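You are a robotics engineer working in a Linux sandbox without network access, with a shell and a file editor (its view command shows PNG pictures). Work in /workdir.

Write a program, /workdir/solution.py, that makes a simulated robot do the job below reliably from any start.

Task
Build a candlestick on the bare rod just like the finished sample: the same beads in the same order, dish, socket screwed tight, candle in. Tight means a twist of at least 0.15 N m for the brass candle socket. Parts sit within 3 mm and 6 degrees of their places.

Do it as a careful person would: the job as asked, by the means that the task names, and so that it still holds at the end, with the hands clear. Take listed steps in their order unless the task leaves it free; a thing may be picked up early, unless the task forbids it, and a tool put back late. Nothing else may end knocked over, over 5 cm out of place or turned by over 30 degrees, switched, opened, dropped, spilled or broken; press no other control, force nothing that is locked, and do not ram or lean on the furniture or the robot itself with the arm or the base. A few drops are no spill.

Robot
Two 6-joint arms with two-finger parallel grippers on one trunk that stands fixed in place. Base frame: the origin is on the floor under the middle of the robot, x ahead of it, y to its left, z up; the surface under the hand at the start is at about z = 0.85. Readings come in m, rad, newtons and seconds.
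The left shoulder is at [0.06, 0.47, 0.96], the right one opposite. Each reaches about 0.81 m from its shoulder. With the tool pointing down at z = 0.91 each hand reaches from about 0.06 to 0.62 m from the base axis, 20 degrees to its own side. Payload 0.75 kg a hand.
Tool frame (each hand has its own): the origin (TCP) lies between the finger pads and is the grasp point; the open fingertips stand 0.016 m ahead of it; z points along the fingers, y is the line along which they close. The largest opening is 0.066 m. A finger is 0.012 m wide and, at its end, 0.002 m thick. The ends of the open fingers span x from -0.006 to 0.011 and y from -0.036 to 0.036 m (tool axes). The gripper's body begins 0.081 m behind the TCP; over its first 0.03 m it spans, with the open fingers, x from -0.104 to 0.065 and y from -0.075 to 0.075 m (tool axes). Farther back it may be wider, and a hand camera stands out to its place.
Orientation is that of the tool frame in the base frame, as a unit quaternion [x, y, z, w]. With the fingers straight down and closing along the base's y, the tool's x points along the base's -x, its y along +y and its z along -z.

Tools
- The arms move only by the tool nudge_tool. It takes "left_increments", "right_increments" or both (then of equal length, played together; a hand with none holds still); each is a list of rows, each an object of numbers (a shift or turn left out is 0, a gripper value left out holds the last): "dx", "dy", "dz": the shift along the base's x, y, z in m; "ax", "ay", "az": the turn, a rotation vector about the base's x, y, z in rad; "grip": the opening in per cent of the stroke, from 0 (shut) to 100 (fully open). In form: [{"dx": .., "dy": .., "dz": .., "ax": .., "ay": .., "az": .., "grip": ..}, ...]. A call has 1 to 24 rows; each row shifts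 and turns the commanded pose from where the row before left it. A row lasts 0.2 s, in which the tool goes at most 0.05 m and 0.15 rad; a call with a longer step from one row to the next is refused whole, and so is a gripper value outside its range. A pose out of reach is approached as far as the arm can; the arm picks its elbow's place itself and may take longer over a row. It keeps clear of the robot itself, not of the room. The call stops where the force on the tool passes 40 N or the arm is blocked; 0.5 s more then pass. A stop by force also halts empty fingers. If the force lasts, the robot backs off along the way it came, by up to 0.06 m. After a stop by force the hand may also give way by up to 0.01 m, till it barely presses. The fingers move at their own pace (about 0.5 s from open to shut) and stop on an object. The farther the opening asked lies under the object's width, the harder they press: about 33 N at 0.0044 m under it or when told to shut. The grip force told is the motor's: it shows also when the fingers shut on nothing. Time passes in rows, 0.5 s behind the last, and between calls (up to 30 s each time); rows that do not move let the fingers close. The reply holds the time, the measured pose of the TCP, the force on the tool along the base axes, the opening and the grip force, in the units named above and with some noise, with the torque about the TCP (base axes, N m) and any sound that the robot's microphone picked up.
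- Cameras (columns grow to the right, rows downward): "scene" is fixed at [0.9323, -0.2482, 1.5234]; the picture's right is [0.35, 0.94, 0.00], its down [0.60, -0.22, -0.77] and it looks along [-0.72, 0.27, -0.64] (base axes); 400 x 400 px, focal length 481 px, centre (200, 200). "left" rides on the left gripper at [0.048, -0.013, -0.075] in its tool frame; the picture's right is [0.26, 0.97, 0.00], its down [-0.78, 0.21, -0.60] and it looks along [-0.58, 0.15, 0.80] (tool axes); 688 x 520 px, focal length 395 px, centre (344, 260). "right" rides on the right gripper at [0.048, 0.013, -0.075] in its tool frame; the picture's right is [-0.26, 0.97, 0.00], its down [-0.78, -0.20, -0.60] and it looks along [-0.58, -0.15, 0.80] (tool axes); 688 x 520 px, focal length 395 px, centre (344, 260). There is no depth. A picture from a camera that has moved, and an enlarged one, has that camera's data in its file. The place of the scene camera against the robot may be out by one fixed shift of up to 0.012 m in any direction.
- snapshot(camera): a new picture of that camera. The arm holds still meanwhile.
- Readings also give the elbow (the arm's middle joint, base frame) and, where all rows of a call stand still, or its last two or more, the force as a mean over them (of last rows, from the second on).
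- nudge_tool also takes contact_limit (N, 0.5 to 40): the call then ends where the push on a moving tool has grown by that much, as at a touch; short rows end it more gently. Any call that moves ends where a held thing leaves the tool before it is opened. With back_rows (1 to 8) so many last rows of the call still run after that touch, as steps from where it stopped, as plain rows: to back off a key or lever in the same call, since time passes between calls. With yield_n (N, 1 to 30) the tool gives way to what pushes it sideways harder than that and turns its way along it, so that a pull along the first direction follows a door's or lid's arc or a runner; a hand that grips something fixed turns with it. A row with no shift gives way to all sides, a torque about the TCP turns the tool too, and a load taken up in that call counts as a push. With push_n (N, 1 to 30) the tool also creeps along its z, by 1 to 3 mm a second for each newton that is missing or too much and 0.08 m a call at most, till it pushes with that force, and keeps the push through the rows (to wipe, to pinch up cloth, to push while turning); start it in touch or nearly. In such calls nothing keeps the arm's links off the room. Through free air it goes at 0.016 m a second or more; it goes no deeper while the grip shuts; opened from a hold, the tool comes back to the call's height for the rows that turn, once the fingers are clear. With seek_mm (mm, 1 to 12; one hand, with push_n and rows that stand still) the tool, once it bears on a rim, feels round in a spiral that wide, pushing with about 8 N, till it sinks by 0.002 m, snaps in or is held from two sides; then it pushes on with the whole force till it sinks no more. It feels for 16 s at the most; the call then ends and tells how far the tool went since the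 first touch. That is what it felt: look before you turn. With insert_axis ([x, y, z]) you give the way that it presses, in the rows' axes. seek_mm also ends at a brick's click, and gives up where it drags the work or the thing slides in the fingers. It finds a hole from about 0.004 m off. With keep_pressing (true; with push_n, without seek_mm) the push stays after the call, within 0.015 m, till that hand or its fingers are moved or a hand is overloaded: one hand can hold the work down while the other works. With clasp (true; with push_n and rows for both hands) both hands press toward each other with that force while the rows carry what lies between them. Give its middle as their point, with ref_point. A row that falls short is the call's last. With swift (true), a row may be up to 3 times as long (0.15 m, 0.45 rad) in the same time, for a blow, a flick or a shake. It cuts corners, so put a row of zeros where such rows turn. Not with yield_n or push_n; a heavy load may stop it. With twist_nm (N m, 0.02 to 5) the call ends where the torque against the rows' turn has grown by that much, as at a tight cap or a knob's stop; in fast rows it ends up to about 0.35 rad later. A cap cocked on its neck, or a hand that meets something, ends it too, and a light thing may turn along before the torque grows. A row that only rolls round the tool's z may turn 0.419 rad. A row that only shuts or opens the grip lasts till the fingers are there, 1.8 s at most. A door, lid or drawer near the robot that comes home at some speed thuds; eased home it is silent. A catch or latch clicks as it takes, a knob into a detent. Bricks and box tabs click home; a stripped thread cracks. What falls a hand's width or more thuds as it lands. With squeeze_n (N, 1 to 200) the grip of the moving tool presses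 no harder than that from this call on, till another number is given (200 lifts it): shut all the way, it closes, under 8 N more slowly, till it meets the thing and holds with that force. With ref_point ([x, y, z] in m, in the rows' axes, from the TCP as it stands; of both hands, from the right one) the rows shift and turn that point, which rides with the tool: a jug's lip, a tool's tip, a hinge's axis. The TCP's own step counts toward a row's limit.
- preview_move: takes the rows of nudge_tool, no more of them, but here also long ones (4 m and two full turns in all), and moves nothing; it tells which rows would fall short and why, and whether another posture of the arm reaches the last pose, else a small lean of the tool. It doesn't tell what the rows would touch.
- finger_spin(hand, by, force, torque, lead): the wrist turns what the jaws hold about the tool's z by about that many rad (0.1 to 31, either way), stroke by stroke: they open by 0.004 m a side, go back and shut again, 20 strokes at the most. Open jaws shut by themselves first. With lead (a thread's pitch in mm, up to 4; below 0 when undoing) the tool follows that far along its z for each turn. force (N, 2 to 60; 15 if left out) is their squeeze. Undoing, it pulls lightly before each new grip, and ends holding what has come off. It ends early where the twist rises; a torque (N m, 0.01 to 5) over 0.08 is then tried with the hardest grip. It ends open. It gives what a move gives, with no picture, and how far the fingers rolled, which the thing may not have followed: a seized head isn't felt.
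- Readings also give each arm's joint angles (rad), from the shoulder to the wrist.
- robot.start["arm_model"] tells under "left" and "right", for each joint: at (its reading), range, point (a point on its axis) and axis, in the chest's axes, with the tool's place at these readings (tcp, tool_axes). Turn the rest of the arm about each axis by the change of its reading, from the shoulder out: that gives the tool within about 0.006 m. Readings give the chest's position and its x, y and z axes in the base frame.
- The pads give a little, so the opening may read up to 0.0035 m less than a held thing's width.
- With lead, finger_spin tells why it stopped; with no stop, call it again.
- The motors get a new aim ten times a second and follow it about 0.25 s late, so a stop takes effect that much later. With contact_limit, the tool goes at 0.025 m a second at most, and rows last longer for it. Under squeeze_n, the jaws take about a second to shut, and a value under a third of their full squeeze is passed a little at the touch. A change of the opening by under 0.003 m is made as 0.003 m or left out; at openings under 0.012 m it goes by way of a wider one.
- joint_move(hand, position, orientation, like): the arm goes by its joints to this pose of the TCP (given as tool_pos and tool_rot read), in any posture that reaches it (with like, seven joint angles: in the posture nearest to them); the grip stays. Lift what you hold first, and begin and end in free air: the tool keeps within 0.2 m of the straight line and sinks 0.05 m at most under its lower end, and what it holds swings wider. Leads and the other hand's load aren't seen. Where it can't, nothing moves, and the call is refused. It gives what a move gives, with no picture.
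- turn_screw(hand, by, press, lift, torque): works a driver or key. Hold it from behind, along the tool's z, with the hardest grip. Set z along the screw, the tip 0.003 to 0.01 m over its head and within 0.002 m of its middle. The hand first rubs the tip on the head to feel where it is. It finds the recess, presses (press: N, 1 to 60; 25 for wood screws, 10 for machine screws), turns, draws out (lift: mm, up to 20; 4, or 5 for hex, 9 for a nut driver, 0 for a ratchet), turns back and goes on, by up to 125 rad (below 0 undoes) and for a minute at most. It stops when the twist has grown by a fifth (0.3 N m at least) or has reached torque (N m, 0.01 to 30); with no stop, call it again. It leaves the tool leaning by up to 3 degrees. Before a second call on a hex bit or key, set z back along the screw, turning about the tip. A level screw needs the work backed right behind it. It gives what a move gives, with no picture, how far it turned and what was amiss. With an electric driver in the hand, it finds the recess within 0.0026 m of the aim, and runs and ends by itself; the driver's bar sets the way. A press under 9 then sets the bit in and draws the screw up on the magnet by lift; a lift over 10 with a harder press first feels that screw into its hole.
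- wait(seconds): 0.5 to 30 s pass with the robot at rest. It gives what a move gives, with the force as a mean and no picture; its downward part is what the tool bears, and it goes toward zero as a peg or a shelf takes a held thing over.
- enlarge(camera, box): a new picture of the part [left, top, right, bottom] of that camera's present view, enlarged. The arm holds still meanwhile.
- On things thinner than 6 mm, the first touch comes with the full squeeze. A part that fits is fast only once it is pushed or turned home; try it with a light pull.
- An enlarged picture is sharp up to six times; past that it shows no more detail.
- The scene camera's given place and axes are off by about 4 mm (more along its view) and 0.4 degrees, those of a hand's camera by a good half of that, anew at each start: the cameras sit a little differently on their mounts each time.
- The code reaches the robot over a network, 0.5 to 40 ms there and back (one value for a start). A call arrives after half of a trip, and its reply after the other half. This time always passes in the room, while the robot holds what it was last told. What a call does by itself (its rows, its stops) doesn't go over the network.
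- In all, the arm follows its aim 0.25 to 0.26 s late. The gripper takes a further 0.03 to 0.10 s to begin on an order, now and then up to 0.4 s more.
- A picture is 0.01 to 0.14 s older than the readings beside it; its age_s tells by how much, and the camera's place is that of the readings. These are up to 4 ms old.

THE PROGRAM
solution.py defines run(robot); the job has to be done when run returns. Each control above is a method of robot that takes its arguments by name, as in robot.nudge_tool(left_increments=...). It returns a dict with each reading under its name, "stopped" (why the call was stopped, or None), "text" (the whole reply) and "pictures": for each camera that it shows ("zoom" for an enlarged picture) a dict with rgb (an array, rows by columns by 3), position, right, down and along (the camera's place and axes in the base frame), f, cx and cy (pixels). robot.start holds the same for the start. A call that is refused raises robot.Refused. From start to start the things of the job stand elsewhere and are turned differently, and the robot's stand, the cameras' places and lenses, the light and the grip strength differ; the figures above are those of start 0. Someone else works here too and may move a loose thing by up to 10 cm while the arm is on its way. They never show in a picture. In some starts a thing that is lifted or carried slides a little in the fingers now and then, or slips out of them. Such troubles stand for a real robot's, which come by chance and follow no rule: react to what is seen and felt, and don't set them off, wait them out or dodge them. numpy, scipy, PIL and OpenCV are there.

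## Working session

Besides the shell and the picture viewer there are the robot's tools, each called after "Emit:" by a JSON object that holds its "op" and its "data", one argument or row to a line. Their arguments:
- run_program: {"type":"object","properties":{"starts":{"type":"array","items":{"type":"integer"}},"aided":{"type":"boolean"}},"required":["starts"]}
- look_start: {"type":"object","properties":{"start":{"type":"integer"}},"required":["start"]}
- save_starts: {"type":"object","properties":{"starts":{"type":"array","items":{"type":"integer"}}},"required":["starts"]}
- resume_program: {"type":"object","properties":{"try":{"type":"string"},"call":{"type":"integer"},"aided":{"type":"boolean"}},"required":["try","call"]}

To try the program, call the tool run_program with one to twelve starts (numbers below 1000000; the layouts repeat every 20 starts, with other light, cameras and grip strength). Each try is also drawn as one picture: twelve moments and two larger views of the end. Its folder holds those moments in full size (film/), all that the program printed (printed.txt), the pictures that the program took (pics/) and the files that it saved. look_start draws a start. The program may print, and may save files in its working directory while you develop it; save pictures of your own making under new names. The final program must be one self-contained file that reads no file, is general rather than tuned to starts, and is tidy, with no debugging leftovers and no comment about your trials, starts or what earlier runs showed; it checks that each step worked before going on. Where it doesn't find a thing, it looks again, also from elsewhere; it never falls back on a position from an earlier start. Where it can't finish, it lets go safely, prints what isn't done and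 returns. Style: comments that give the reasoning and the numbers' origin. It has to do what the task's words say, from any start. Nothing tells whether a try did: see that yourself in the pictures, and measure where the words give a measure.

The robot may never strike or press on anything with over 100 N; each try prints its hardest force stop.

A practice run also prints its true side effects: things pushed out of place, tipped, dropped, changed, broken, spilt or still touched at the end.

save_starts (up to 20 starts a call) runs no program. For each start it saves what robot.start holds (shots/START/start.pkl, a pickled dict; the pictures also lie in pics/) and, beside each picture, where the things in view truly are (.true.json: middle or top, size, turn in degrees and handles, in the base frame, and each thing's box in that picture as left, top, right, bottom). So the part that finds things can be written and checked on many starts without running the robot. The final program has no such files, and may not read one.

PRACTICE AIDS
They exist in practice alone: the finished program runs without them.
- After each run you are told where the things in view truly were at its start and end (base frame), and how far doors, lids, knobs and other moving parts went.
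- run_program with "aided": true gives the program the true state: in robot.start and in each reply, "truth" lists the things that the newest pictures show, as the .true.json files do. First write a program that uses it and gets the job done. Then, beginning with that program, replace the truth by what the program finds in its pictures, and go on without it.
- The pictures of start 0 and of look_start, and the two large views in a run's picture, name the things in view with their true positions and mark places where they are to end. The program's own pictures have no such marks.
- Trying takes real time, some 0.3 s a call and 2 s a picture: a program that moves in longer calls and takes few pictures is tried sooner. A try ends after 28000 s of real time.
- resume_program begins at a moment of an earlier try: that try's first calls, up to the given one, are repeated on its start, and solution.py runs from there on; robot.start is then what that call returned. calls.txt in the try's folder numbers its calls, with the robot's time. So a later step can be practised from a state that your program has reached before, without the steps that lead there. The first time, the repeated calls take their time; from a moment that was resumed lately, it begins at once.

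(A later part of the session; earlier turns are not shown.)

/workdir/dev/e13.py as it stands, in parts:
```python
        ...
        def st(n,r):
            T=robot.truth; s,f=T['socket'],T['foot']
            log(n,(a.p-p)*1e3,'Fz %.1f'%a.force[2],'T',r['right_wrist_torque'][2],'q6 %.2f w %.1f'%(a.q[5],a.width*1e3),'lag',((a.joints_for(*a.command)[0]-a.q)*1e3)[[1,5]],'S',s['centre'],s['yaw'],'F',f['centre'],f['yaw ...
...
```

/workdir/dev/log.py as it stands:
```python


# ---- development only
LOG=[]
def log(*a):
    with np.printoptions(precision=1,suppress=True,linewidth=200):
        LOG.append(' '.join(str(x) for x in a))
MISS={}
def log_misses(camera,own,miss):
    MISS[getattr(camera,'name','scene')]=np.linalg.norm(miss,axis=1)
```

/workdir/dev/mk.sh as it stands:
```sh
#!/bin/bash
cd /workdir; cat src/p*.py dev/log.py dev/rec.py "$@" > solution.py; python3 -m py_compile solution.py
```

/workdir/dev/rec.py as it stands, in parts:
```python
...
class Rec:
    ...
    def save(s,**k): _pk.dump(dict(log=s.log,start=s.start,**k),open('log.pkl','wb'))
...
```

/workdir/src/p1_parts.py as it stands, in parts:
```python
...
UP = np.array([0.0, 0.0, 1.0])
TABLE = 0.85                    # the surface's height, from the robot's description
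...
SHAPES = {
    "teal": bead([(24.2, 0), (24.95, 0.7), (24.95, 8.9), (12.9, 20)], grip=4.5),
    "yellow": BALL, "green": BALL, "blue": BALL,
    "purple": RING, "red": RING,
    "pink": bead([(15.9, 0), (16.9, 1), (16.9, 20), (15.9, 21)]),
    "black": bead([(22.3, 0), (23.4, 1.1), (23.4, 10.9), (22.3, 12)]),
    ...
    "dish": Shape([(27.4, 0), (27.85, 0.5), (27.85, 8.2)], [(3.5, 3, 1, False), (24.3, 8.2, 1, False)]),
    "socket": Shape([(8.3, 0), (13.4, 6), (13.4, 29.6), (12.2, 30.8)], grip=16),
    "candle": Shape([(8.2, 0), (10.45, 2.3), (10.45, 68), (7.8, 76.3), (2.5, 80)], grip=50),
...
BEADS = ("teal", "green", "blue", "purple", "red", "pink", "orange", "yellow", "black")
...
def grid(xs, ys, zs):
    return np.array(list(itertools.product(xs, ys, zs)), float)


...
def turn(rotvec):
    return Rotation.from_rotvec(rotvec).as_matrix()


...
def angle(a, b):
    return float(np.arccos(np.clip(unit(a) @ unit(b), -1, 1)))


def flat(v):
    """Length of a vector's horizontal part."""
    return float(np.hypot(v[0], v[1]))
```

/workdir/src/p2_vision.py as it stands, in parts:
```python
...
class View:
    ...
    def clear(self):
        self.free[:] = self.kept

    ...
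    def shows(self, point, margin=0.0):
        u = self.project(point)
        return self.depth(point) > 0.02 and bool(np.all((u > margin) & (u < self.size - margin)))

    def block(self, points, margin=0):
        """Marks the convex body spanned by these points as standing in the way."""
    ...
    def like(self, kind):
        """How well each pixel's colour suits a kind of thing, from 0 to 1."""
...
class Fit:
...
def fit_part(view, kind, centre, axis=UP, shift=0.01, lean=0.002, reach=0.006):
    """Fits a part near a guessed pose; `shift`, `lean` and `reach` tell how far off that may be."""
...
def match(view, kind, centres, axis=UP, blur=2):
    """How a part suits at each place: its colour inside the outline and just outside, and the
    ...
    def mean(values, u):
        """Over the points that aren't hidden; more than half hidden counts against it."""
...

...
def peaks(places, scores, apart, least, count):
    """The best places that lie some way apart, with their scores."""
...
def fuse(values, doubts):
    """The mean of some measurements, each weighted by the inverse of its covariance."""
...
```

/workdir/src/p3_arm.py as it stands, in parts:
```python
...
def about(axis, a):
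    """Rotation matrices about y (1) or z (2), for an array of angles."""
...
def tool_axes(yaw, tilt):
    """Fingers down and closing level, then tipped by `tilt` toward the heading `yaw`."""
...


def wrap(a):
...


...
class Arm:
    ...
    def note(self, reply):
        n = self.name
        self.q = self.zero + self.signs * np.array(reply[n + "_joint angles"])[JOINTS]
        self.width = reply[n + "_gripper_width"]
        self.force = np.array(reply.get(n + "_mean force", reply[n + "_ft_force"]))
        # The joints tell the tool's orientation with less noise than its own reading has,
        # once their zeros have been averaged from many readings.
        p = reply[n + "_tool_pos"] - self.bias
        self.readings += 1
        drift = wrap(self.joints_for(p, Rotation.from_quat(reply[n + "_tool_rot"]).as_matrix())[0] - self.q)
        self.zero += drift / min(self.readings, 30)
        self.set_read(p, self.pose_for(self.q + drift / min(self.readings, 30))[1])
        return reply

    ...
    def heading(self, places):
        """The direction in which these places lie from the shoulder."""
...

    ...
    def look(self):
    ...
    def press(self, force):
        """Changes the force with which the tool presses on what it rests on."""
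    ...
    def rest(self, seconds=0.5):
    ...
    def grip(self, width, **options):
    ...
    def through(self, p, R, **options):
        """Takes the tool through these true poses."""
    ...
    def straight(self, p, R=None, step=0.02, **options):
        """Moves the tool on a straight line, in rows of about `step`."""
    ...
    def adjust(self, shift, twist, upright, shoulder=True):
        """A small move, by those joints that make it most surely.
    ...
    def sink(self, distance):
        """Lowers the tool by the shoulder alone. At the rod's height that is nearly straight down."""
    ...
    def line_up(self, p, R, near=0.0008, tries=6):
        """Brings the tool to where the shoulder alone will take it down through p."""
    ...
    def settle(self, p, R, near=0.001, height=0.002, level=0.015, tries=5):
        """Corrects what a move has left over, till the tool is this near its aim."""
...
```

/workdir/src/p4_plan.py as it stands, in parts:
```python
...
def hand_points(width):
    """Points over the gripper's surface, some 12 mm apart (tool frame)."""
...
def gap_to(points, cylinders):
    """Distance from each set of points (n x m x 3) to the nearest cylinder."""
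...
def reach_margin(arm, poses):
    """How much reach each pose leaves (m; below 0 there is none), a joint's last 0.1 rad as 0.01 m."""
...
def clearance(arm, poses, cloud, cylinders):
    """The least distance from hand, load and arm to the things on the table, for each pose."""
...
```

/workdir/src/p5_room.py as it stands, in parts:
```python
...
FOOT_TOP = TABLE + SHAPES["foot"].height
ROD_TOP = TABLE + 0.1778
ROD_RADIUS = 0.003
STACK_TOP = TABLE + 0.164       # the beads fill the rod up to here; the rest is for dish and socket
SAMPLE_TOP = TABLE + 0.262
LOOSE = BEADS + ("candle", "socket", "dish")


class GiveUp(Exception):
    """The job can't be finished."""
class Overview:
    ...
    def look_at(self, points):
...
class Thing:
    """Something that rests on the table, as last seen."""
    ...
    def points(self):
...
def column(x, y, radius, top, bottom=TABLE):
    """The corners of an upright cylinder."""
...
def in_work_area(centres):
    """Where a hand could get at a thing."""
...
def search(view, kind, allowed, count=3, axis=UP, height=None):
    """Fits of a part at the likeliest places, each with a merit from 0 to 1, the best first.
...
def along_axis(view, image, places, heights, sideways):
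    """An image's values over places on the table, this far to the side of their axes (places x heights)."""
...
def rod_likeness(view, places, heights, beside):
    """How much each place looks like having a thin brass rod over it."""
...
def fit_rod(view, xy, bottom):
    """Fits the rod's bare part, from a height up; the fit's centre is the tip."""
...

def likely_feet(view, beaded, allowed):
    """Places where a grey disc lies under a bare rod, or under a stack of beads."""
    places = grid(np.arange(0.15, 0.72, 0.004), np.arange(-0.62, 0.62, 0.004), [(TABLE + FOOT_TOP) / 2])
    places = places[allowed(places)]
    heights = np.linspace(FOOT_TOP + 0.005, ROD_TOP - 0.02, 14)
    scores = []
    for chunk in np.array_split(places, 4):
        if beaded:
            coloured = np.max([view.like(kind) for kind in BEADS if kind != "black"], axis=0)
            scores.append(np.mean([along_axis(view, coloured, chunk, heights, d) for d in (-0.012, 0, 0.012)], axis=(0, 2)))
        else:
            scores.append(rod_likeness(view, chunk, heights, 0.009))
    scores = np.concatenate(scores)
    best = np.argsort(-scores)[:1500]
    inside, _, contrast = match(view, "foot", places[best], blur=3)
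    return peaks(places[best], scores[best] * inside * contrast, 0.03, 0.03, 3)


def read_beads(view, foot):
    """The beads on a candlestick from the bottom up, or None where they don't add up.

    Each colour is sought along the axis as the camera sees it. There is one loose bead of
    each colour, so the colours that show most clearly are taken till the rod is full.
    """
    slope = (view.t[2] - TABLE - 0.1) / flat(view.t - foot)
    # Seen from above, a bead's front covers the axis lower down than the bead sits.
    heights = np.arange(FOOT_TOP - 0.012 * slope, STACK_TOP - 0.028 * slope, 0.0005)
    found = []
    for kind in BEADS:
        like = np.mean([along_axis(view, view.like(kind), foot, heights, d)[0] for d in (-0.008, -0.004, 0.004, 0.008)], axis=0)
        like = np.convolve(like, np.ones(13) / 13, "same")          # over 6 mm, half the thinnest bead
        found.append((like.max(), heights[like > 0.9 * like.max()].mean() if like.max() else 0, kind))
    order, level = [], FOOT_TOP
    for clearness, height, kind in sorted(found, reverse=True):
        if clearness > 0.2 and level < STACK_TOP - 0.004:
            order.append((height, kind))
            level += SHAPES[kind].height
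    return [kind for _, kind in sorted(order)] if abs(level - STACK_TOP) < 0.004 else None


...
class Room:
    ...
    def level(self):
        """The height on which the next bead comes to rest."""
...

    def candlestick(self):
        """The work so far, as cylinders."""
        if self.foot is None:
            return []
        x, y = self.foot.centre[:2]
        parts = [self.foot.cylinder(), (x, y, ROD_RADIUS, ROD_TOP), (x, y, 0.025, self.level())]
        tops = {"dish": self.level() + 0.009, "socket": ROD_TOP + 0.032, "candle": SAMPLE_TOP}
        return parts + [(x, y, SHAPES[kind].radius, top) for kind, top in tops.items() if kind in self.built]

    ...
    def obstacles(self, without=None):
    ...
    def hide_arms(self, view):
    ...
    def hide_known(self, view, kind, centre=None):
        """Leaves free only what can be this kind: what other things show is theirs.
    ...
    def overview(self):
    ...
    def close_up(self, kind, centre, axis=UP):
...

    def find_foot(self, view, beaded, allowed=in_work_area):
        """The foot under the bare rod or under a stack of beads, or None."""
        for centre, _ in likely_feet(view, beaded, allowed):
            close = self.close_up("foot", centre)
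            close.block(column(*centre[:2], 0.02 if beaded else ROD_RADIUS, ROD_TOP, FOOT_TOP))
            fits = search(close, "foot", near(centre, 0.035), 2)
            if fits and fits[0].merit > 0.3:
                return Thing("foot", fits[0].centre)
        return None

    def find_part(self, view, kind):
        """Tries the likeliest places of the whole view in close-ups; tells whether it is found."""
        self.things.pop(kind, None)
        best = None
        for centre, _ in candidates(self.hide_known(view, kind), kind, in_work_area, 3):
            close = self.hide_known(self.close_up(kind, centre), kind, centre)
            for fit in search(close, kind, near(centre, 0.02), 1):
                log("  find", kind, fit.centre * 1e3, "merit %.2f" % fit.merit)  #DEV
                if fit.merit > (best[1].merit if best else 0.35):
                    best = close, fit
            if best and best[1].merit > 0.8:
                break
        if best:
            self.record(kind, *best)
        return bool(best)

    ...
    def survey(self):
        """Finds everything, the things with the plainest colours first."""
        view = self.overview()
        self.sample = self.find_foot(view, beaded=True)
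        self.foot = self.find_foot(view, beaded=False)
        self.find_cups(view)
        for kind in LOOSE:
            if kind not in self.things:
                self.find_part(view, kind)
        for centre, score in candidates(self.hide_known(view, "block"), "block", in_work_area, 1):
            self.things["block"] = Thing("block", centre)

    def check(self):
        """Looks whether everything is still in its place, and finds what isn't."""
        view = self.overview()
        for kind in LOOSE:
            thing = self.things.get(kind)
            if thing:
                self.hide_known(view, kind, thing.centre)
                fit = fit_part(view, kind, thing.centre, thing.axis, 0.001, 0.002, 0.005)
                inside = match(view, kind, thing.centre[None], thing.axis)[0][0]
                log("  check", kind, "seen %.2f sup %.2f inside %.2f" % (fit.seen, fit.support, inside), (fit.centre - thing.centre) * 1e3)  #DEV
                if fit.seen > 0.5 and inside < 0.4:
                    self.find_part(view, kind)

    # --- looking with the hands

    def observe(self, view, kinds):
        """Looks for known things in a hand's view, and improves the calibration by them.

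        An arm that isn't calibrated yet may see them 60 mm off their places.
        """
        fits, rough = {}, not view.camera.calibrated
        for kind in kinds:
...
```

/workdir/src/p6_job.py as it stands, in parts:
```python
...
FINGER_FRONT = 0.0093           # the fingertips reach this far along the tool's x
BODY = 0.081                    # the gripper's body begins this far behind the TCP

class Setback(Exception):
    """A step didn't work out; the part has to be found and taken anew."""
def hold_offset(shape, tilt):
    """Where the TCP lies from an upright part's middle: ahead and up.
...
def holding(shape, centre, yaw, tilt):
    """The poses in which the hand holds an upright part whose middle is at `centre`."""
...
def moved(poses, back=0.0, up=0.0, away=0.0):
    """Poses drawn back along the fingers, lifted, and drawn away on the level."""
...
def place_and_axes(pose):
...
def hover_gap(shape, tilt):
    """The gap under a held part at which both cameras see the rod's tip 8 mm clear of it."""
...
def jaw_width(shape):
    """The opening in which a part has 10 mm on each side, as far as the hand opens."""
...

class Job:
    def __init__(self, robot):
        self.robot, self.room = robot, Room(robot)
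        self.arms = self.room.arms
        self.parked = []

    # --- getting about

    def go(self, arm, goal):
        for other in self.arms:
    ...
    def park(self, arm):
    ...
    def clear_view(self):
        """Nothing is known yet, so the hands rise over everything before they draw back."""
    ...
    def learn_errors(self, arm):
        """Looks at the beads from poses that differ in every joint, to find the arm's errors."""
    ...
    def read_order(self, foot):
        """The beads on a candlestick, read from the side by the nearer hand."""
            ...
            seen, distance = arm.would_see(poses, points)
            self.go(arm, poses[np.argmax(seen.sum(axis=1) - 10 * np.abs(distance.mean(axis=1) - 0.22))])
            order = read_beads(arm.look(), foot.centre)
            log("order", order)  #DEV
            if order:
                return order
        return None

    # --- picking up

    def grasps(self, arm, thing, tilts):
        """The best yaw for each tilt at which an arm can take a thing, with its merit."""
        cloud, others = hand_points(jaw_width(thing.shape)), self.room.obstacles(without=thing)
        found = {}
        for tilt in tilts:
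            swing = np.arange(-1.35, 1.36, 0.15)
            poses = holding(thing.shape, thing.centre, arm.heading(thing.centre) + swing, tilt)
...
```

```bash
cd /workdir && python3 - <<'EOF'
s=open('src/p3_arm.py').read()
s=s.replace('''        self.force = np.array(reply.get(n + "_mean force", reply[n + "_ft_force"]))
''','''        self.force = np.array(reply.get(n + "_mean force", reply[n + "_ft_force"]))  #DEV
        self.twist = reply[n + "_wrist_torque"][2]      # what resists a clockwise turn
''')
open('src/p3_arm.py','w').write(s)

s=open('src/p1_parts.py').read()
s=s.replace('(12.2, 30.8)], grip=16)','(12.2, 30.8)], grip=18)')
open('src/p1_parts.py','w').write(s)

s=open('src/p5_room.py').read()
s=s.replace('''SAMPLE_TOP = TABLE + 0.262
''','''SAMPLE_TOP = TABLE + 0.262
# The socket drops 4 mm on to the rod before its thread takes; six turns of 1 mm seat it.
SOCKET_LOOSE, SOCKET_HOME = ROD_TOP - 0.004, ROD_TOP - 0.010
CANDLE_DEPTH = 0.018            # the sample's candle stands this deep in its socket
''')
a=s.index('def likely_feet'); b=s.index('def read_beads')
s=s[:a]+'''def likely_feet(view, level, allowed):
    """Places where a grey disc lies under beads that reach up to `level`, and a bare rod above."""
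    places = grid(np.arange(0.15, 0.72, 0.004), np.arange(-0.62, 0.62, 0.004), [(TABLE + FOOT_TOP) / 2])
    places = places[allowed(places)]
    heights = np.linspace(FOOT_TOP + 0.005, ROD_TOP - 0.02, 14)
    beaded, bare = heights[heights < level], heights[heights > level + 0.01]
    coloured = np.max([view.like(kind) for kind in BEADS if kind != "black"], axis=0)
    scores = np.zeros(len(places))
    for i in np.array_split(np.arange(len(places)), 4):
        if len(beaded):
            scores[i] += np.mean([along_axis(view, coloured, places[i], beaded, d) for d in (-0.012, 0, 0.012)], axis=0).sum(axis=1)
        if len(bare):
            scores[i] += rod_likeness(view, places[i], bare, 0.009) * len(bare)
    best = np.argsort(-scores)[:1500]
    inside, _, contrast = match(view, "foot", places[best], blur=3)
    return peaks(places[best], scores[best] / len(heights) * inside * contrast, 0.03, 0.03, 3)


'''+s[b:]
a=s.index('    def find_foot'); b=s.index('    def find_part')
s=s[:a]+'''    def find_foot(self, view, level, other=None):
        """The foot whose beads reach up to `level`, leaving out the other foot, or None."""
        def allowed(places):
            return in_work_area(places) & (True if other is None else ~near(other.centre, 0.09)(places))

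        view.clear()
        for centre, _ in likely_feet(view, level, allowed):
            close = self.close_up("foot", centre)
            close.block(column(*centre[:2], 0.02 if level > FOOT_TOP else ROD_RADIUS, ROD_TOP, FOOT_TOP))
            fits = search(close, "foot", near(centre, 0.035), 2)
            if fits and fits[0].merit > 0.3:
                return Thing("foot", fits[0].centre)
        return None

'''+s[b:]
s=s.replace('''        self.sample = self.find_foot(view, beaded=True)
        self.foot = self.find_foot(view, beaded=False)
''','''        self.sample = self.find_foot(view, STACK_TOP)
        self.foot = self.find_foot(view, FOOT_TOP, self.sample)
''')
s=s.replace('''    def candlestick(self):
''','''    def seat(self, kind):
        """Where the middle of the next part comes to rest."""
        bottom = {"socket": SOCKET_LOOSE, "candle": self.top()[2] - CANDLE_DEPTH}.get(kind, self.level())
        return np.r_[self.foot.centre[:2], bottom + SHAPES[kind].height / 2]

    def top(self):
        """Where the next part goes on: the rod's tip, or the socket's mouth."""
        return np.r_[self.foot.centre[:2], SOCKET_HOME + SHAPES["socket"].height if "socket" in self.built else ROD_TOP]

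    def fit_top(self, view, guess):
        if "socket" in self.built:
            half = SHAPES["socket"].height / 2 * UP
            fit = fit_part(view, "socket", guess - half, UP, (0.004, 0.004, 0.002), 0.006, 0.005)
            fit.centre = fit.centre + half
            return fit
        return fit_rod(view, guess, max(ROD_TOP - 0.04, self.level() + 0.005))

    def candlestick(self):
''')
a=s.index('    def check(self)'); b=s.index('    # --- looking with the hands')
s=s[:a]+'''    def stands(self, view, foot):
        """Whether a candlestick is still in its place, as far as the view shows."""
        view.clear()
        view.block(column(*foot.centre[:2], 0.025, ROD_TOP, FOOT_TOP))
        fit = fit_part(view, "foot", foot.centre, UP, (0.004, 0.004, 0.001), 0.002, 0.006)
        log("  stands seen %.2f sup %.2f" % (fit.seen, fit.support), (fit.centre - foot.centre) * 1e3)  #DEV
        return fit.seen < 0.3 or (fit.support > 0.45 and flat(fit.centre - foot.centre) < 0.005)

    def check(self):
        """Looks whether everything is still in its place, and finds what isn't."""
        view = self.overview()
        if not self.stands(view, self.sample):
            self.sample = self.find_foot(view, STACK_TOP, self.foot) or self.sample
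        if not self.stands(view, self.foot):
            self.foot = self.find_foot(view, self.level(), self.sample) or self.foot
        for kind in LOOSE:
            thing = self.things.get(kind)
            if thing:
                self.hide_known(view, kind, thing.centre)
                fit = fit_part(view, kind, thing.centre, thing.axis, 0.001, 0.002, 0.005)
                inside = match(view, kind, thing.centre[None], thing.axis)[0][0]
                if inside < 0.7: log("  check", kind, "seen %.2f sup %.2f inside %.2f" % (fit.seen, fit.support, inside), (fit.centre - thing.centre) * 1e3)  #DEV
                if fit.seen > 0.5 and inside < 0.4:
                    self.find_part(view, kind)

'''+s[b:]
open('src/p5_room.py','w').write(s)

s=open('src/p6_job.py').read()
a=s.index('    # --- picking up')
s=s[:a]+'''    # --- choosing arm and posture

    def best_yaw(self, arm, stages, cloud, others, least_reach):
        """Of poses in stages (each for all SWINGS), the yaw with the most room; its merit comes first."""
        reach = np.min([reach_margin(arm, stage) for stage in stages], axis=0)
        gap = np.min([clearance(arm, stage, cloud, others) for stage in stages], axis=0)
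        merit = np.minimum(gap / 0.015, 1) + 0.5 * np.minimum(reach / 0.03, 1) - 0.2 * np.abs(SWINGS)
        merit[(gap < 0.003) | (reach < least_reach)] = -np.inf
        return merit.max(), stages[0][np.argmax(merit), 3]

    def at_table(self, arm, thing, tilt):
        """The merit and the yaw with which an arm can take a thing, or set it down."""
        poses = holding(thing.shape, thing.centre, arm.heading(thing.centre) + SWINGS, tilt)
        stages = [moved(poses, back=back) for back in (0, 0.015, 0.03, 0.05)] + [moved(poses, up=0.04)]
        return self.best_yaw(arm, stages, hand_points(jaw_width(thing.shape)), self.room.obstacles(without=thing), 0.006)

    def at_rod(self, arm, kind, tilt):
        """The merit and the yaw with which an arm can put a part on the candlestick."""
        room, shape = self.room, SHAPES[kind]
        poses = holding(shape, room.top() + shape.height / 2 * UP, arm.heading(room.top()) + SWINGS, tilt)
        low = moved(poses, up=-self.depth_for(kind, tilt))
        stages = [moved(poses, up=hover_gap(shape, tilt) + 0.005), low, moved(low, away=0.05)]
        return self.best_yaw(arm, stages, hand_points(jaw_width(shape)), room.obstacles(without=room.foot), 0.01)

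    def depth_for(self, kind, tilt):
        """How far below the top the hand takes a part: to its seat, or till the rod nears the palm."""
        shape = SHAPES[kind]
        seat = self.room.top()[2] - self.room.seat(kind)[2] + shape.height / 2
        return min(seat, (BODY - 0.012) / np.cos(tilt) + hold_offset(shape, tilt)[1] + shape.height / 2)

    def best_carry(self, thing, at_goal):
        """The merit, arm, tilt and first yaw of the best way to take a thing to a goal."""
        ways = []
        for arm, tilt in itertools.product(self.arms, TILTS):
            merit, yaw = self.at_table(arm, thing, tilt)
            if merit > -np.inf:
                merit += at_goal(arm, tilt) - abs(tilt - TILTS[0])
            ways.append((merit, arm, tilt, yaw))
        return max(ways, key=lambda way: way[0])

    def free_places(self, kind):
        """Where a part could be put down: between the places at which things have stood."""
        shape = SHAPES[kind]
        places = grid(np.arange(0.2, 0.6, 0.025), np.arange(-0.4, 0.4, 0.025), [TABLE + shape.height / 2])
        places = places[[cv2.pointPolygonTest(self.known_ground, tuple(place[:2]), True) > 0.005 for place in places]]
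        others = self.room.obstacles(without=self.room.things.get(kind))
        return [Thing(kind, place) for place in places[gap_to(places[:, None], others) > shape.radius + 0.025]]

    def relay(self, kind):
        """Puts a part where an arm that reaches the candlestick can take it."""
        thing = self.room.things.pop(kind)
        at_rod = {(arm, tilt): self.at_rod(arm, kind, tilt)[0] for arm in self.arms for tilt in TILTS}
        places = sorted(self.free_places(kind), key=lambda place: abs(place.centre[1]) + 0.5 * place.centre[0])
        options = []
        for place in places[:12]:
            first = self.best_carry(thing, lambda arm, tilt: self.at_table(arm, place, tilt)[0])
            options.append((first[0] + self.best_carry(place, lambda *way: at_rod[way])[0], place, first))
        self.room.things[kind] = thing
        merit, place, (_, arm, tilt, yaw) = max(options, key=lambda option: option[0], default=(-np.inf, None, [0] * 4))
        if merit == -np.inf:
            raise GiveUp("no hand can bring the %s to the rod" % kind)
        log("relay", kind, place.centre * 1e3)  #DEV
        self.pick_up(arm, kind, yaw, tilt)
        self.set_down(arm, place, tilt)

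    # --- picking up and setting down

    def reach_to(self, arm, pose, near):
        """Moves straight to a pose, and makes sure that nothing has held the hand back."""
        arm.straight(*place_and_axes(pose), step=0.008)
        arm.settle(*place_and_axes(pose), near=near, height=near)
        if np.linalg.norm(arm.p - pose[:3]) > near + 0.003:
            raise Setback("something is in the hand's way")

    def pick_up(self, arm, kind, yaw, tilt):
        thing, shape = self.room.things[kind], SHAPES[kind]
        self.go(arm, moved(holding(shape, thing.centre, yaw, tilt), back=0.05))
        arm.rest()
        fits = self.room.observe(arm.look(), LOOSE)
        log("pick", kind, arm.name, "yaw %.2f tilt %.2f" % (yaw, tilt), thing.centre * 1e3, kind in fits and (fits[kind].centre - thing.centre) * 1e3, len(fits), "miss", np.median(MISS[arm.name]).round(2))  #DEV
        if kind not in fits or self.room.things[kind] is not thing:
            raise Setback("it isn't where it was")
        arm.grip(jaw_width(shape))
        goal = holding(shape, thing.centre, yaw, tilt)
        for back, near in ((0.03, 0.002), (0.006, 0.0015), (0, 0.001)):
            self.reach_to(arm, moved(goal, back=back), near)
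        arm.grip(0, squeeze_n=15)
        arm.rest()
        log("   width %.1f" % (arm.width * 1e3), "of %.1f" % (shape.radius * 2e3), (arm.p - goal[:3]) * 1e3)  #DEV
        if not holds(arm, shape):
            raise Setback("the fingers missed it")
        centre = arm.R.T @ (thing.centre - arm.p)
        arm.load = Thing(kind, centre * [1, 0, 1], arm.R.T @ UP)
        del self.room.things[kind]
        arm.straight(arm.p + 0.04 * UP, step=0.01)

    def set_down(self, arm, place, tilt):
        shape = place.shape
        merit, yaw = self.at_table(arm, place, tilt)
        self.go(arm, moved(holding(shape, place.centre, yaw, tilt), up=0.04))
        self.see_load(arm)
        for gap in (0.015, 0.004):
            self.carry(arm, place.centre + gap * UP, near=0.002)
        arm.sink(arm.p[2] - self.carrying(arm, place.centre)[0][2] + 0.001)
        self.room.things[place.kind] = Thing(place.kind, np.r_[(arm.p + arm.R @ arm.load.centre)[:2], place.centre[2]])
        self.let_go(arm, back=0.05)

    def let_go(self, arm, **retreat):
        arm.grip(jaw_width(arm.load.shape))
        arm.load = None
        arm.straight(*place_and_axes(moved(arm.pose(), **retreat)), step=0.01)

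    # --- putting on the rod

    def fit_load(self, arm, view, shift=0.006, lean=0.12):
        """The held part's pose in a view. The fingers hide none of it from their own camera."""
        if view.camera is arm:
            view.free[:] = 1
        return fit_part(view, arm.load.kind, arm.p + arm.R @ arm.load.centre, arm.R @ arm.load.axis, shift, lean, shift)

    def see_load(self, arm):
        """Measures how the part sits in the fingers; returns the view and the fit."""
        arm.rest()
        if not holds(arm, arm.load.shape):
            raise Setback("it has slipped out")
        view = arm.look()
        fit = self.fit_load(arm, view)
        if fit.support < 0.7:       # it may have slid or swung farther
            fit = max(fit, self.fit_load(arm, view, 0.015, 0.4), key=lambda fit: fit.support)
        log("   load sup %.2f" % fit.support, (arm.R.T @ (fit.centre - arm.p) - arm.load.centre) * 1e3, "lean %.3f" % angle(arm.R.T @ fit.axis, arm.load.axis))  #DEV
        if fit.support < 0.5:
            raise Setback("it can't be made out in the fingers")
        arm.load.centre, arm.load.axis = arm.R.T @ (fit.centre - arm.p), arm.R.T @ fit.axis
        return view, fit

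    def aim(self, arm):
        """Measures the held part against the candlestick's top, and returns where that is for this arm.

        Each camera sees both, so its own errors drop out; one supplies the depth that the other lacks.
        """
        room, load = self.room, arm.load
        view, part = self.see_load(arm)
        view.block(arm.p + load.points() @ arm.R.T, 3)
        pairs = [(part, room.fit_top(view, room.top()))]
        top = pairs[0][1].centre
        view = room.hide_arms(room.scene.look_at(column(*top[:2], 0.03, part.centre[2] + 0.03, FOOT_TOP)))
        part = self.fit_load(arm, view, 0.002, 0.03)
        view.block(arm.p + load.points() @ arm.R.T, 3)
        pairs.append((part, room.fit_top(view, top)))
        for a, b in pairs: log("   part sup %.2f seen %.2f" % (a.support, a.seen), "top sup %.2f seen %.2f" % (b.support, b.seen), (b.centre - room.top()) * 1e3, np.sqrt(np.diag(b.doubt))[:3] * 1e3, "d", (a.centre - b.centre) * 1e3)  #DEV
        if pairs[0][1].support < 0.6:
            raise Setback("the candlestick isn't where it was")
        pairs = [(a, b) for a, b in pairs if min(a.support, b.support) > 0.5]
        top = pairs[0][0].centre - fuse([a.centre - b.centre for a, b in pairs], [(a.doubt + b.doubt)[:3, :3] for a, b in pairs])
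        log("   top", (top - room.top()) * 1e3)  #DEV
        room.foot.centre[:2] = top[:2]
        return top

    def carrying(self, arm, centre):
        """The tool's pose at which its load is upright with its middle at `centre`."""
        R = turn(np.cross(arm.R @ arm.load.axis, UP)) @ arm.R
        return centre - R @ arm.load.centre, R

    def carry(self, arm, centre, near=None):
        """Brings the load's middle straight to a place; returns how far it stays above."""
        p, R = self.carrying(arm, centre)
        arm.straight(p, R, step=0.004)
        if near:
            arm.settle(p, R, near=near, height=near)
        if not holds(arm, arm.load.shape):
            raise Setback("it has slipped out")
        return arm.p[2] - p[2]

    def enter(self, arm, touching, depth):
        """Lowers the load from just over the place at which it touches; tells whether it goes in.

        The joints stick and slip by a millimetre or two. A part that comes down beside its
        hole rests there lightly, and drops in as it is slid toward the middle.
        """
        for gap in (0.016, 0.007):
            self.carry(arm, touching + gap * UP)
        p, R = self.carrying(arm, touching)
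        miss = arm.line_up(p, R)
        log("   lined up %.2f" % (miss * 1e3), (arm.p - p) * 1e3)  #DEV
        for step in range(6):
            if step % 2:
                arm.adjust((p - arm.p) * [1, 1, 0], np.zeros(3), upright=0.1, shoulder=False)
            else:
                arm.sink(np.clip(arm.p[2] - p[2], 0, 0.02) + (0.005 if step == 0 else 0.003))
            log("   enter", step, (arm.p - p) * 1e3)  #DEV
            if arm.p[2] < p[2] - depth:
                return True
        return False

    def mount(self, arm, tilt):
        """Puts the load on the rod, or into the socket, and lets go."""
        room, shape, kind = self.room, arm.load.shape, arm.load.kind
        half, gap = shape.height / 2 * UP, hover_gap(shape, tilt) * UP
        self.go(arm, holding(shape, room.top() + half + gap + 0.005 * UP, self.at_rod(arm, kind, tilt)[1], tilt))
        for _ in range(4):
            self.carry(arm, room.top() + half + gap, near=0.003)
            top = self.aim(arm)
            if self.enter(arm, top + half, 0.0025 if kind == "socket" else 0.003):
                break
        else:
            raise Setback("it doesn't go on")
        last = self.depth_for(kind, tilt) - 0.002
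        if kind == "socket":
            self.start_thread(arm, tilt)
        else:
            for depth in np.linspace(0.005, last, int((last - 0.005) / 0.018) + 2)[1:]:
                lag = self.carry(arm, top + half - depth * UP)
                log("   depth %.0f lag %.1f" % (depth * 1e3, lag * 1e3), arm.force)  #DEV
        if kind == "candle":
            arm.sink(0.006)
            log("   candle", (arm.p + arm.R @ arm.load.centre - half - top) * 1e3, arm.force)  #DEV
            arm.press(6)
            log("   candle", (arm.p + arm.R @ arm.load.centre - half - top) * 1e3, arm.force)  #DEV
            arm.press(0)
        self.let_go(arm, away=0.05)
        arm.rest()
        view = arm.look()
        fit = fit_part(view, kind, room.seat(kind), UP, 0.003, 0.02, 0.004)
        log("   seated sup %.2f seen %.2f" % (fit.support, fit.seen), (fit.centre - room.seat(kind)) * 1e3, np.ravel(match(view, kind, fit.centre[None])) * 100)  #DEV
        room.built.append(kind)

    # --- screwing

    def swing_range(self, arm, centre, tilt):
        """How far to either side of the arm's own heading the hand can go round the socket."""
        ends, cloud = [], hand_points(jaw_width(SHAPES["socket"]))
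        for side in (1, -1):
            swings = side * np.arange(0, 1.45, 0.1)
            poses = holding(SHAPES["socket"], centre, arm.heading(centre) + swings, tilt)
            free = (reach_margin(arm, poses) > 0.015) & (clearance(arm, poses, cloud, self.room.obstacles(self.room.foot)) > 0.02)
            ends.append(swings[max(np.cumprod(free).sum() - 1, 0)])
        return ends

    def go_round(self, arm, centre, tilt, swing, step=0.1):
        """Takes the hand round the socket's axis."""
        turned = wrap(arm.heading(centre) + swing - arm.pose()[3])
        yaws = arm.pose()[3] + np.linspace(0, turned, int(abs(turned) / step) + 2)[1:]
        poses = holding(SHAPES["socket"], centre, yaws, tilt)
        if arm.through(poses[:, :3], tool_axes(poses[:, 3], poses[:, 4]))["stopped"]:
            raise Setback("the hand has lost the socket")

    def start_thread(self, arm, tilt):
        """A first part of a turn, so that the socket is caught before it is let go."""
        centre = arm.p + arm.R @ arm.load.centre
        angles = np.linspace(0, self.swing_range(arm, centre, tilt)[1] - wrap(arm.pose()[3] - arm.heading(centre)), 12)[1:]
        R = about(2, np.minimum(angles, 0)) @ arm.R
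        arm.press(2)
        arm.through(centre - R @ arm.load.centre, R)
        arm.press(0)

    def see_socket(self, arm, guess):
        arm.rest()
        fit = fit_part(arm.look(), "socket", guess, UP, (0.003, 0.003, 0.001), 0.006, 0.004)
        log("  socket sup %.2f seen %.2f" % (fit.support, fit.seen), (fit.centre - guess) * 1e3, fit.centre * 1e3)  #DEV
        if fit.support < 0.5:
            raise Setback("the socket isn't where it was")
        self.room.foot.centre[:2] = fit.centre[:2]
        return fit.centre

    def screw(self):
        room, shape = self.room, SHAPES["socket"]
        centre = room.seat("socket")
        postures = [(arm, tilt, self.swing_range(arm, centre, tilt)) for arm in self.arms for tilt in np.arange(0, 0.8, 0.15)]
        arm, tilt, (first, last) = max(postures, key=lambda posture: np.ptp(posture[2]) - 1.5 * posture[1])
        log("screw", arm.name, "tilt %.2f" % tilt, first, last)  #DEV
        self.go(arm, moved(holding(shape, centre, arm.heading(centre), tilt), **({"away": 0.04} if tilt > 0.4 else {"back": 0.04})))
        arm.grip(jaw_width(shape))
        centre = self.see_socket(arm, centre)
        self.reach_to(arm, holding(shape, centre, arm.heading(centre), tilt), 0.002)
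        for stroke in range(int(44 / (first - last))):
            self.go_round(arm, centre, tilt, first, 0.14)
            centre = self.see_socket(arm, centre)
            pose = holding(shape, centre, arm.heading(centre) + first, tilt)
            arm.settle(*place_and_axes(pose), near=0.001, height=0.0015)
            arm.grip(0, squeeze_n=200)
            self.st("shut", arm, centre, tilt)  #DEV
            arm.press(2)
            for swing in (0, last):
                self.go_round(arm, centre, tilt, swing)
                self.st("  turn", arm, centre, tilt)  #DEV
            arm.press(0)
            arm.grip(jaw_width(shape))
'''
s=s.replace('''BODY = 0.081 ''','''SWINGS = np.arange(-1.35, 1.36, 0.15)       # yaws that are tried, against the arm's own heading
TILTS = (0.6, 0.45, 0.3, 0.7, 0.8)          # the first suits best; more tilt reaches farther
BODY = 0.081 ''')
s=s.replace('''class Job:
''','''def holds(arm, shape):
    """Whether the opening suits the part; it may read 3.5 mm less than the part's width."""
    return -0.005 < arm.width - 2 * shape.radius < 0.002


class Job:
''')
open('src/p6_job.py','w').write(s)
EOF
cat >> dev/log.py <<'EOF'
def _st(self,n,a,centre,tilt):
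    T=self.robot.truth; s,f=T.get('socket'),T.get('foot')
    e=a.p-holding(SHAPES['socket'],centre,a.pose()[3],tilt)[:3]
    log(n,e*1e3,'Fz %.0f T %.2f w %.1f'%(a.force[2],a.twist,a.width*1e3),*(() if s is None else (s['centre'],f['yaw'],f['tilt'],(s['yaw']-f['yaw'])%360)))
Job.st=_st
EOF
cat > dev/e14.py <<'EOF'
def run(robot):
    import traceback
    robot=Rec(robot)
    try:
        job=Job(robot); room=job.room
        job.clear_view(); room.survey()
        for a in job.arms[::-1]: job.learn_errors(a)
        room.survey()
        job.known_ground=cv2.convexHull(np.float32([t.centre[:2] for t in [*room.things.values(),room.foot,room.sample]]))
        order=job.read_order(room.sample)
        for k in order+['dish','socket','candle']:
            for attempt in range(3):
                room.check()
                if k not in room.things: room.find_part(room.overview(),k)
                merit,a,tilt,yaw=job.best_carry(room.things[k],lambda arm,tilt:job.at_rod(arm,k,tilt)[0])
                if merit==-np.inf: job.relay(k); continue
                try: job.pick_up(a,k,yaw,tilt)
                except Setback as e:
                    log('SETBACK',e); job.park(a); room.find_part(room.overview(),k); continue
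                job.mount(a,tilt); break
            log('calls',robot.n,robot.clock,robot.truth['foot']['centre'],robot.truth[k]['centre'])
            if k=='socket': job.screw(); a=[a for a in job.arms if a not in job.parked][0]; a.straight(*place_and_axes(moved(a.pose(),back=0.04)),step=0.01)
        for a in job.arms: job.park(a)
    except Exception: log(traceback.format_exc()); print('EXC')
    finally:
        robot.save(); open('log.txt','w').write('\n'.join(LOG))
EOF
dev/mk.sh dev/e14.py; cat dev/fake.py | head -50
```

```text
exec(open('/workdir/dev/dv.py').read())
np.set_printoptions(precision=2,suppress=True,linewidth=220)
import time
class Fake:
    """scene pictures from a start picture, zooms cut from a 3x mosaic where there is one"""
    def __init__(s,n):
        f=f'/workdir/runs/010_start{n}/mosaic.pkl'; s.n=0
        if os.path.exists(f):
            M=pickle.load(open(f,'rb')); s.start=M['start']; big=M['pic']['rgb'].astype(np.float32); sm=s.start['pictures']['scene']['rgb']
            up=cv2.resize(sm,(1200,1200)).astype(np.float32)
            for y in(0,400,800):
                for x in(0,400,800):
                    t=big[y:y+400,x:x+400]; t*=np.median((up[y:y+400,x:x+400]+1)/(t+1))
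            s.big=np.clip(big,0,255).astype(np.uint8)
        else:
            s.start=pickle.load(open(f'/workdir/shots/{n}/start.pkl','rb')); s.big=cv2.resize(s.start['pictures']['scene']['rgb'],(1200,1200),interpolation=cv2.INTER_CUBIC)
    def snapshot(s,camera): return {'pictures':{camera:s.start['pictures'][camera]}}
    def enlarge(s,camera,box):
        s.n+=1; p=s.start['pictures']['scene']; k=400/(box[2]-box[0])
        M=np.array([[3/k,0,box[0]*3+1.5/k-.5],[0,3/k,box[1]*3+1.5/k-.5]])
        return {'pictures':{'zoom':dict(p,rgb=cv2.warpAffine(s.big,M,(400,400),flags=cv2.INTER_CUBIC|cv2.WARP_INVERSE_MAP),f=p['f']*k,cx=(p['cx']-box[0])*k,cy=(p['cy']-box[1])*k)}}
MOS=[20,21,27,28,29,34,35,36,38,39]
```

```bash
cd /workdir; ls; wc -l src/*.py dev/*.py; cat dev/mk.sh; cat src/p1_parts.py
```

```text
__pycache__
dev
pics
runs
shots
solution.py
src
start0
   115 src/p1_parts.py
   279 src/p2_vision.py
   364 src/p3_arm.py
   125 src/p4_plan.py
   409 src/p5_room.py
   427 src/p6_job.py
    16 dev/a1.py
    22 dev/a2.py
    27 dev/a3.py
    17 dev/a4.py
    15 dev/a5.py
    16 dev/a6.py
     9 dev/a7.py
    49 dev/base.py
    36 dev/c1.py
    24 dev/c10.py
    31 dev/c2.py
    43 dev/c3.py
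    29 dev/c4.py
    49 dev/c5.py
    28 dev/c6.py
     8 dev/c7.py
     9 dev/c8.py
     6 dev/c9.py
    10 dev/ck.py
    28 dev/col.py
    13 dev/d1.py
     6 dev/d2.py
    11 dev/d3.py
    15 dev/d4.py
    13 dev/d5.py
    32 dev/dv.py
    25 dev/e1.py
    27 dev/e10.py
    31 dev/e11.py
    36 dev/e12.py
    48 dev/e13.py
    26 dev/e14.py
    19 dev/e2.py
    21 dev/e3.py
    15 dev/e4.py
    39 dev/e5.py
    15 dev/e6.py
     6 dev/e7.py
    22 dev/e8.py
    23 dev/e9.py
    22 dev/fake.py
    15 dev/j1.py
    19 dev/j2.py
    26 dev/j3.py
    17 dev/j4.py
    16 dev/j5.py
    20 dev/j6.py
    45 dev/j7.py
    10 dev/k1.py
    28 dev/kin.py
    27 dev/l1.py
     6 dev/last.py
    15 dev/log.py
    19 dev/lst.py
    11 dev/mont.py
    39 dev/rec.py
  2969 total
#!/bin/bash
cd /workdir; cat src/p*.py dev/log.py dev/rec.py "$@" > solution.py; python3 -m py_compile solution.py
import itertools

import cv2
import numpy as np
from scipy.optimize import least_squares
from scipy.spatial.transform import Rotation

MM = 0.001
UP = np.array([0.0, 0.0, 1.0])
TABLE = 0.85                    # the surface's height, from the robot's description
HANDS = ("left", "right")


# ----------------------------------------------------------------------------------------
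# The parts: all are solids of revolution. Sizes in mm, measured in close-up pictures.
# ----------------------------------------------------------------------------------------

class Shape:
    """A convex solid of revolution whose origin is the middle of its axis."""

    def __init__(self, profile, rings=(), grip=None):
        profile = np.array(profile, float) * MM
        self.height = profile[:, 1].max()
        self.radius = profile[:, 0].max()
        self.profile = profile - [0, self.height / 2]
        # Sharp circles inside the outline: (radius, height, face they lie on, is a hole).
        self.rings = [(r * MM, z * MM - self.height / 2, face, hole) for r, z, face, hole in rings]
        # Height over its bottom at which the fingers take it.
        self.grip = self.height / 2 if grip is None else grip * MM


def rounded(radius, height, bulge, reach=90.0):
    """Profile whose side is an elliptic arc that stands out by `bulge`."""
    a = np.radians(np.linspace(-reach, reach, 17))
    return np.c_[radius - bulge * (1 - np.cos(a)), height / 2 * (1 + np.sin(a) / np.sin(a[-1]))]


def bead(profile, grip=None):
    top = max(z for _, z in profile)
    return Shape(profile, [(3.6, top, 1, True), (3.6, 0, -1, True)], grip)


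BALL = bead(rounded(15.5, 26, 14.7, 60.4))
RING = bead(rounded(24.45, 15, 6.9, 85))
SHAPES = {
    "teal": bead([(24.2, 0), (24.95, 0.7), (24.95, 8.9), (12.9, 20)], grip=4.5),
    "yellow": BALL, "green": BALL, "blue": BALL,
    "purple": RING, "red": RING,
    "pink": bead([(15.9, 0), (16.9, 1), (16.9, 20), (15.9, 21)]),
    "black": bead([(22.3, 0), (23.4, 1.1), (23.4, 10.9), (22.3, 12)]),
    "orange": bead([(11.9, 0), (22, 5.9), (22, 14.1), (11.9, 20)]),
    "dish": Shape([(27.4, 0), (27.85, 0.5), (27.85, 8.2)], [(3.5, 3, 1, False), (24.3, 8.2, 1, False)]),
    "socket": Shape([(8.3, 0), (13.4, 6), (13.4, 29.6), (12.2, 30.8)], grip=18),
    "candle": Shape([(8.2, 0), (10.45, 2.3), (10.45, 68), (7.8, 76.3), (2.5, 80)], grip=50),
    "foot": Shape([(51.5, 0), (51.9, 2), (51.9, 14.9), (50.5, 17), (30, 22), (10, 24)]),
    "cup": Shape([(26, 0), (38.5, 83)]),
    "block": Shape([(30, 0), (30, 24)]),
}
BEADS = ("teal", "green", "blue", "purple", "red", "pink", "orange", "yellow", "black")
GREY = ("black", "foot")

# Colour of each kind once the table is balanced to white: ranges of hue (degrees),
# saturation and brightness, as they appear in sun and shade.
COLOURS = {
    "teal": ((160, 190), (0.22, 1), (0.12, 2)),
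    "yellow": ((37, 56), (0.42, 1), (0.45, 2)),
    "green": ((90, 135), (0.2, 1), (0.12, 2)),
    "blue": ((212, 238), (0.28, 1), (0.15, 2)),
    "purple": ((248, 285), (0.18, 1), (0.15, 2)),
    "red": ((-6, 8), (0.35, 1), (0.25, 2)),
    "pink": ((-38, -11), (0.18, 1), (0.3, 2)),
    "orange": ((10, 23.5), (0.45, 1), (0.45, 2)),
    "black": (None, (0, 0.14), (0.1, 0.52)),
    "dish": ((185, 250), (0.04, 0.2), (0.2, 0.9)),
    "foot": (None, (0, 0.28), (0.2, 0.85)),
    "socket": ((30, 50), (0.55, 1), (0.12, 2)),
    "rod": ((30, 52), (0.45, 1), (0.15, 2)),
    "candle": ((33, 62), (0.09, 0.33), (0.45, 2)),
    "cup": ((22, 34), (0.3, 0.8), (0.15, 0.95)),
    "block": ((28, 38), (0.33, 0.55), (0.35, 1.0)),
}


def grid(xs, ys, zs):
    return np.array(list(itertools.product(xs, ys, zs)), float)


def unit(v):
    v = np.asarray(v, float)
    return v / np.maximum(np.linalg.norm(v, axis=-1, keepdims=True), 1e-12)


def turn(rotvec):
    return Rotation.from_rotvec(rotvec).as_matrix()


def rotvec(R):
    return Rotation.from_matrix(R).as_rotvec()


def across(axis):
    """Two unit vectors at right angles to the axis and to each other."""
    e = unit(np.cross(axis, [1, 0, 0] if abs(axis[0]) < 0.9 else [0, 1, 0]))
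    return e, np.cross(axis, e)


def angle(a, b):
    return float(np.arccos(np.clip(unit(a) @ unit(b), -1, 1)))


def flat(v):
    """Length of a vector's horizontal part."""
    return float(np.hypot(v[0], v[1]))
```

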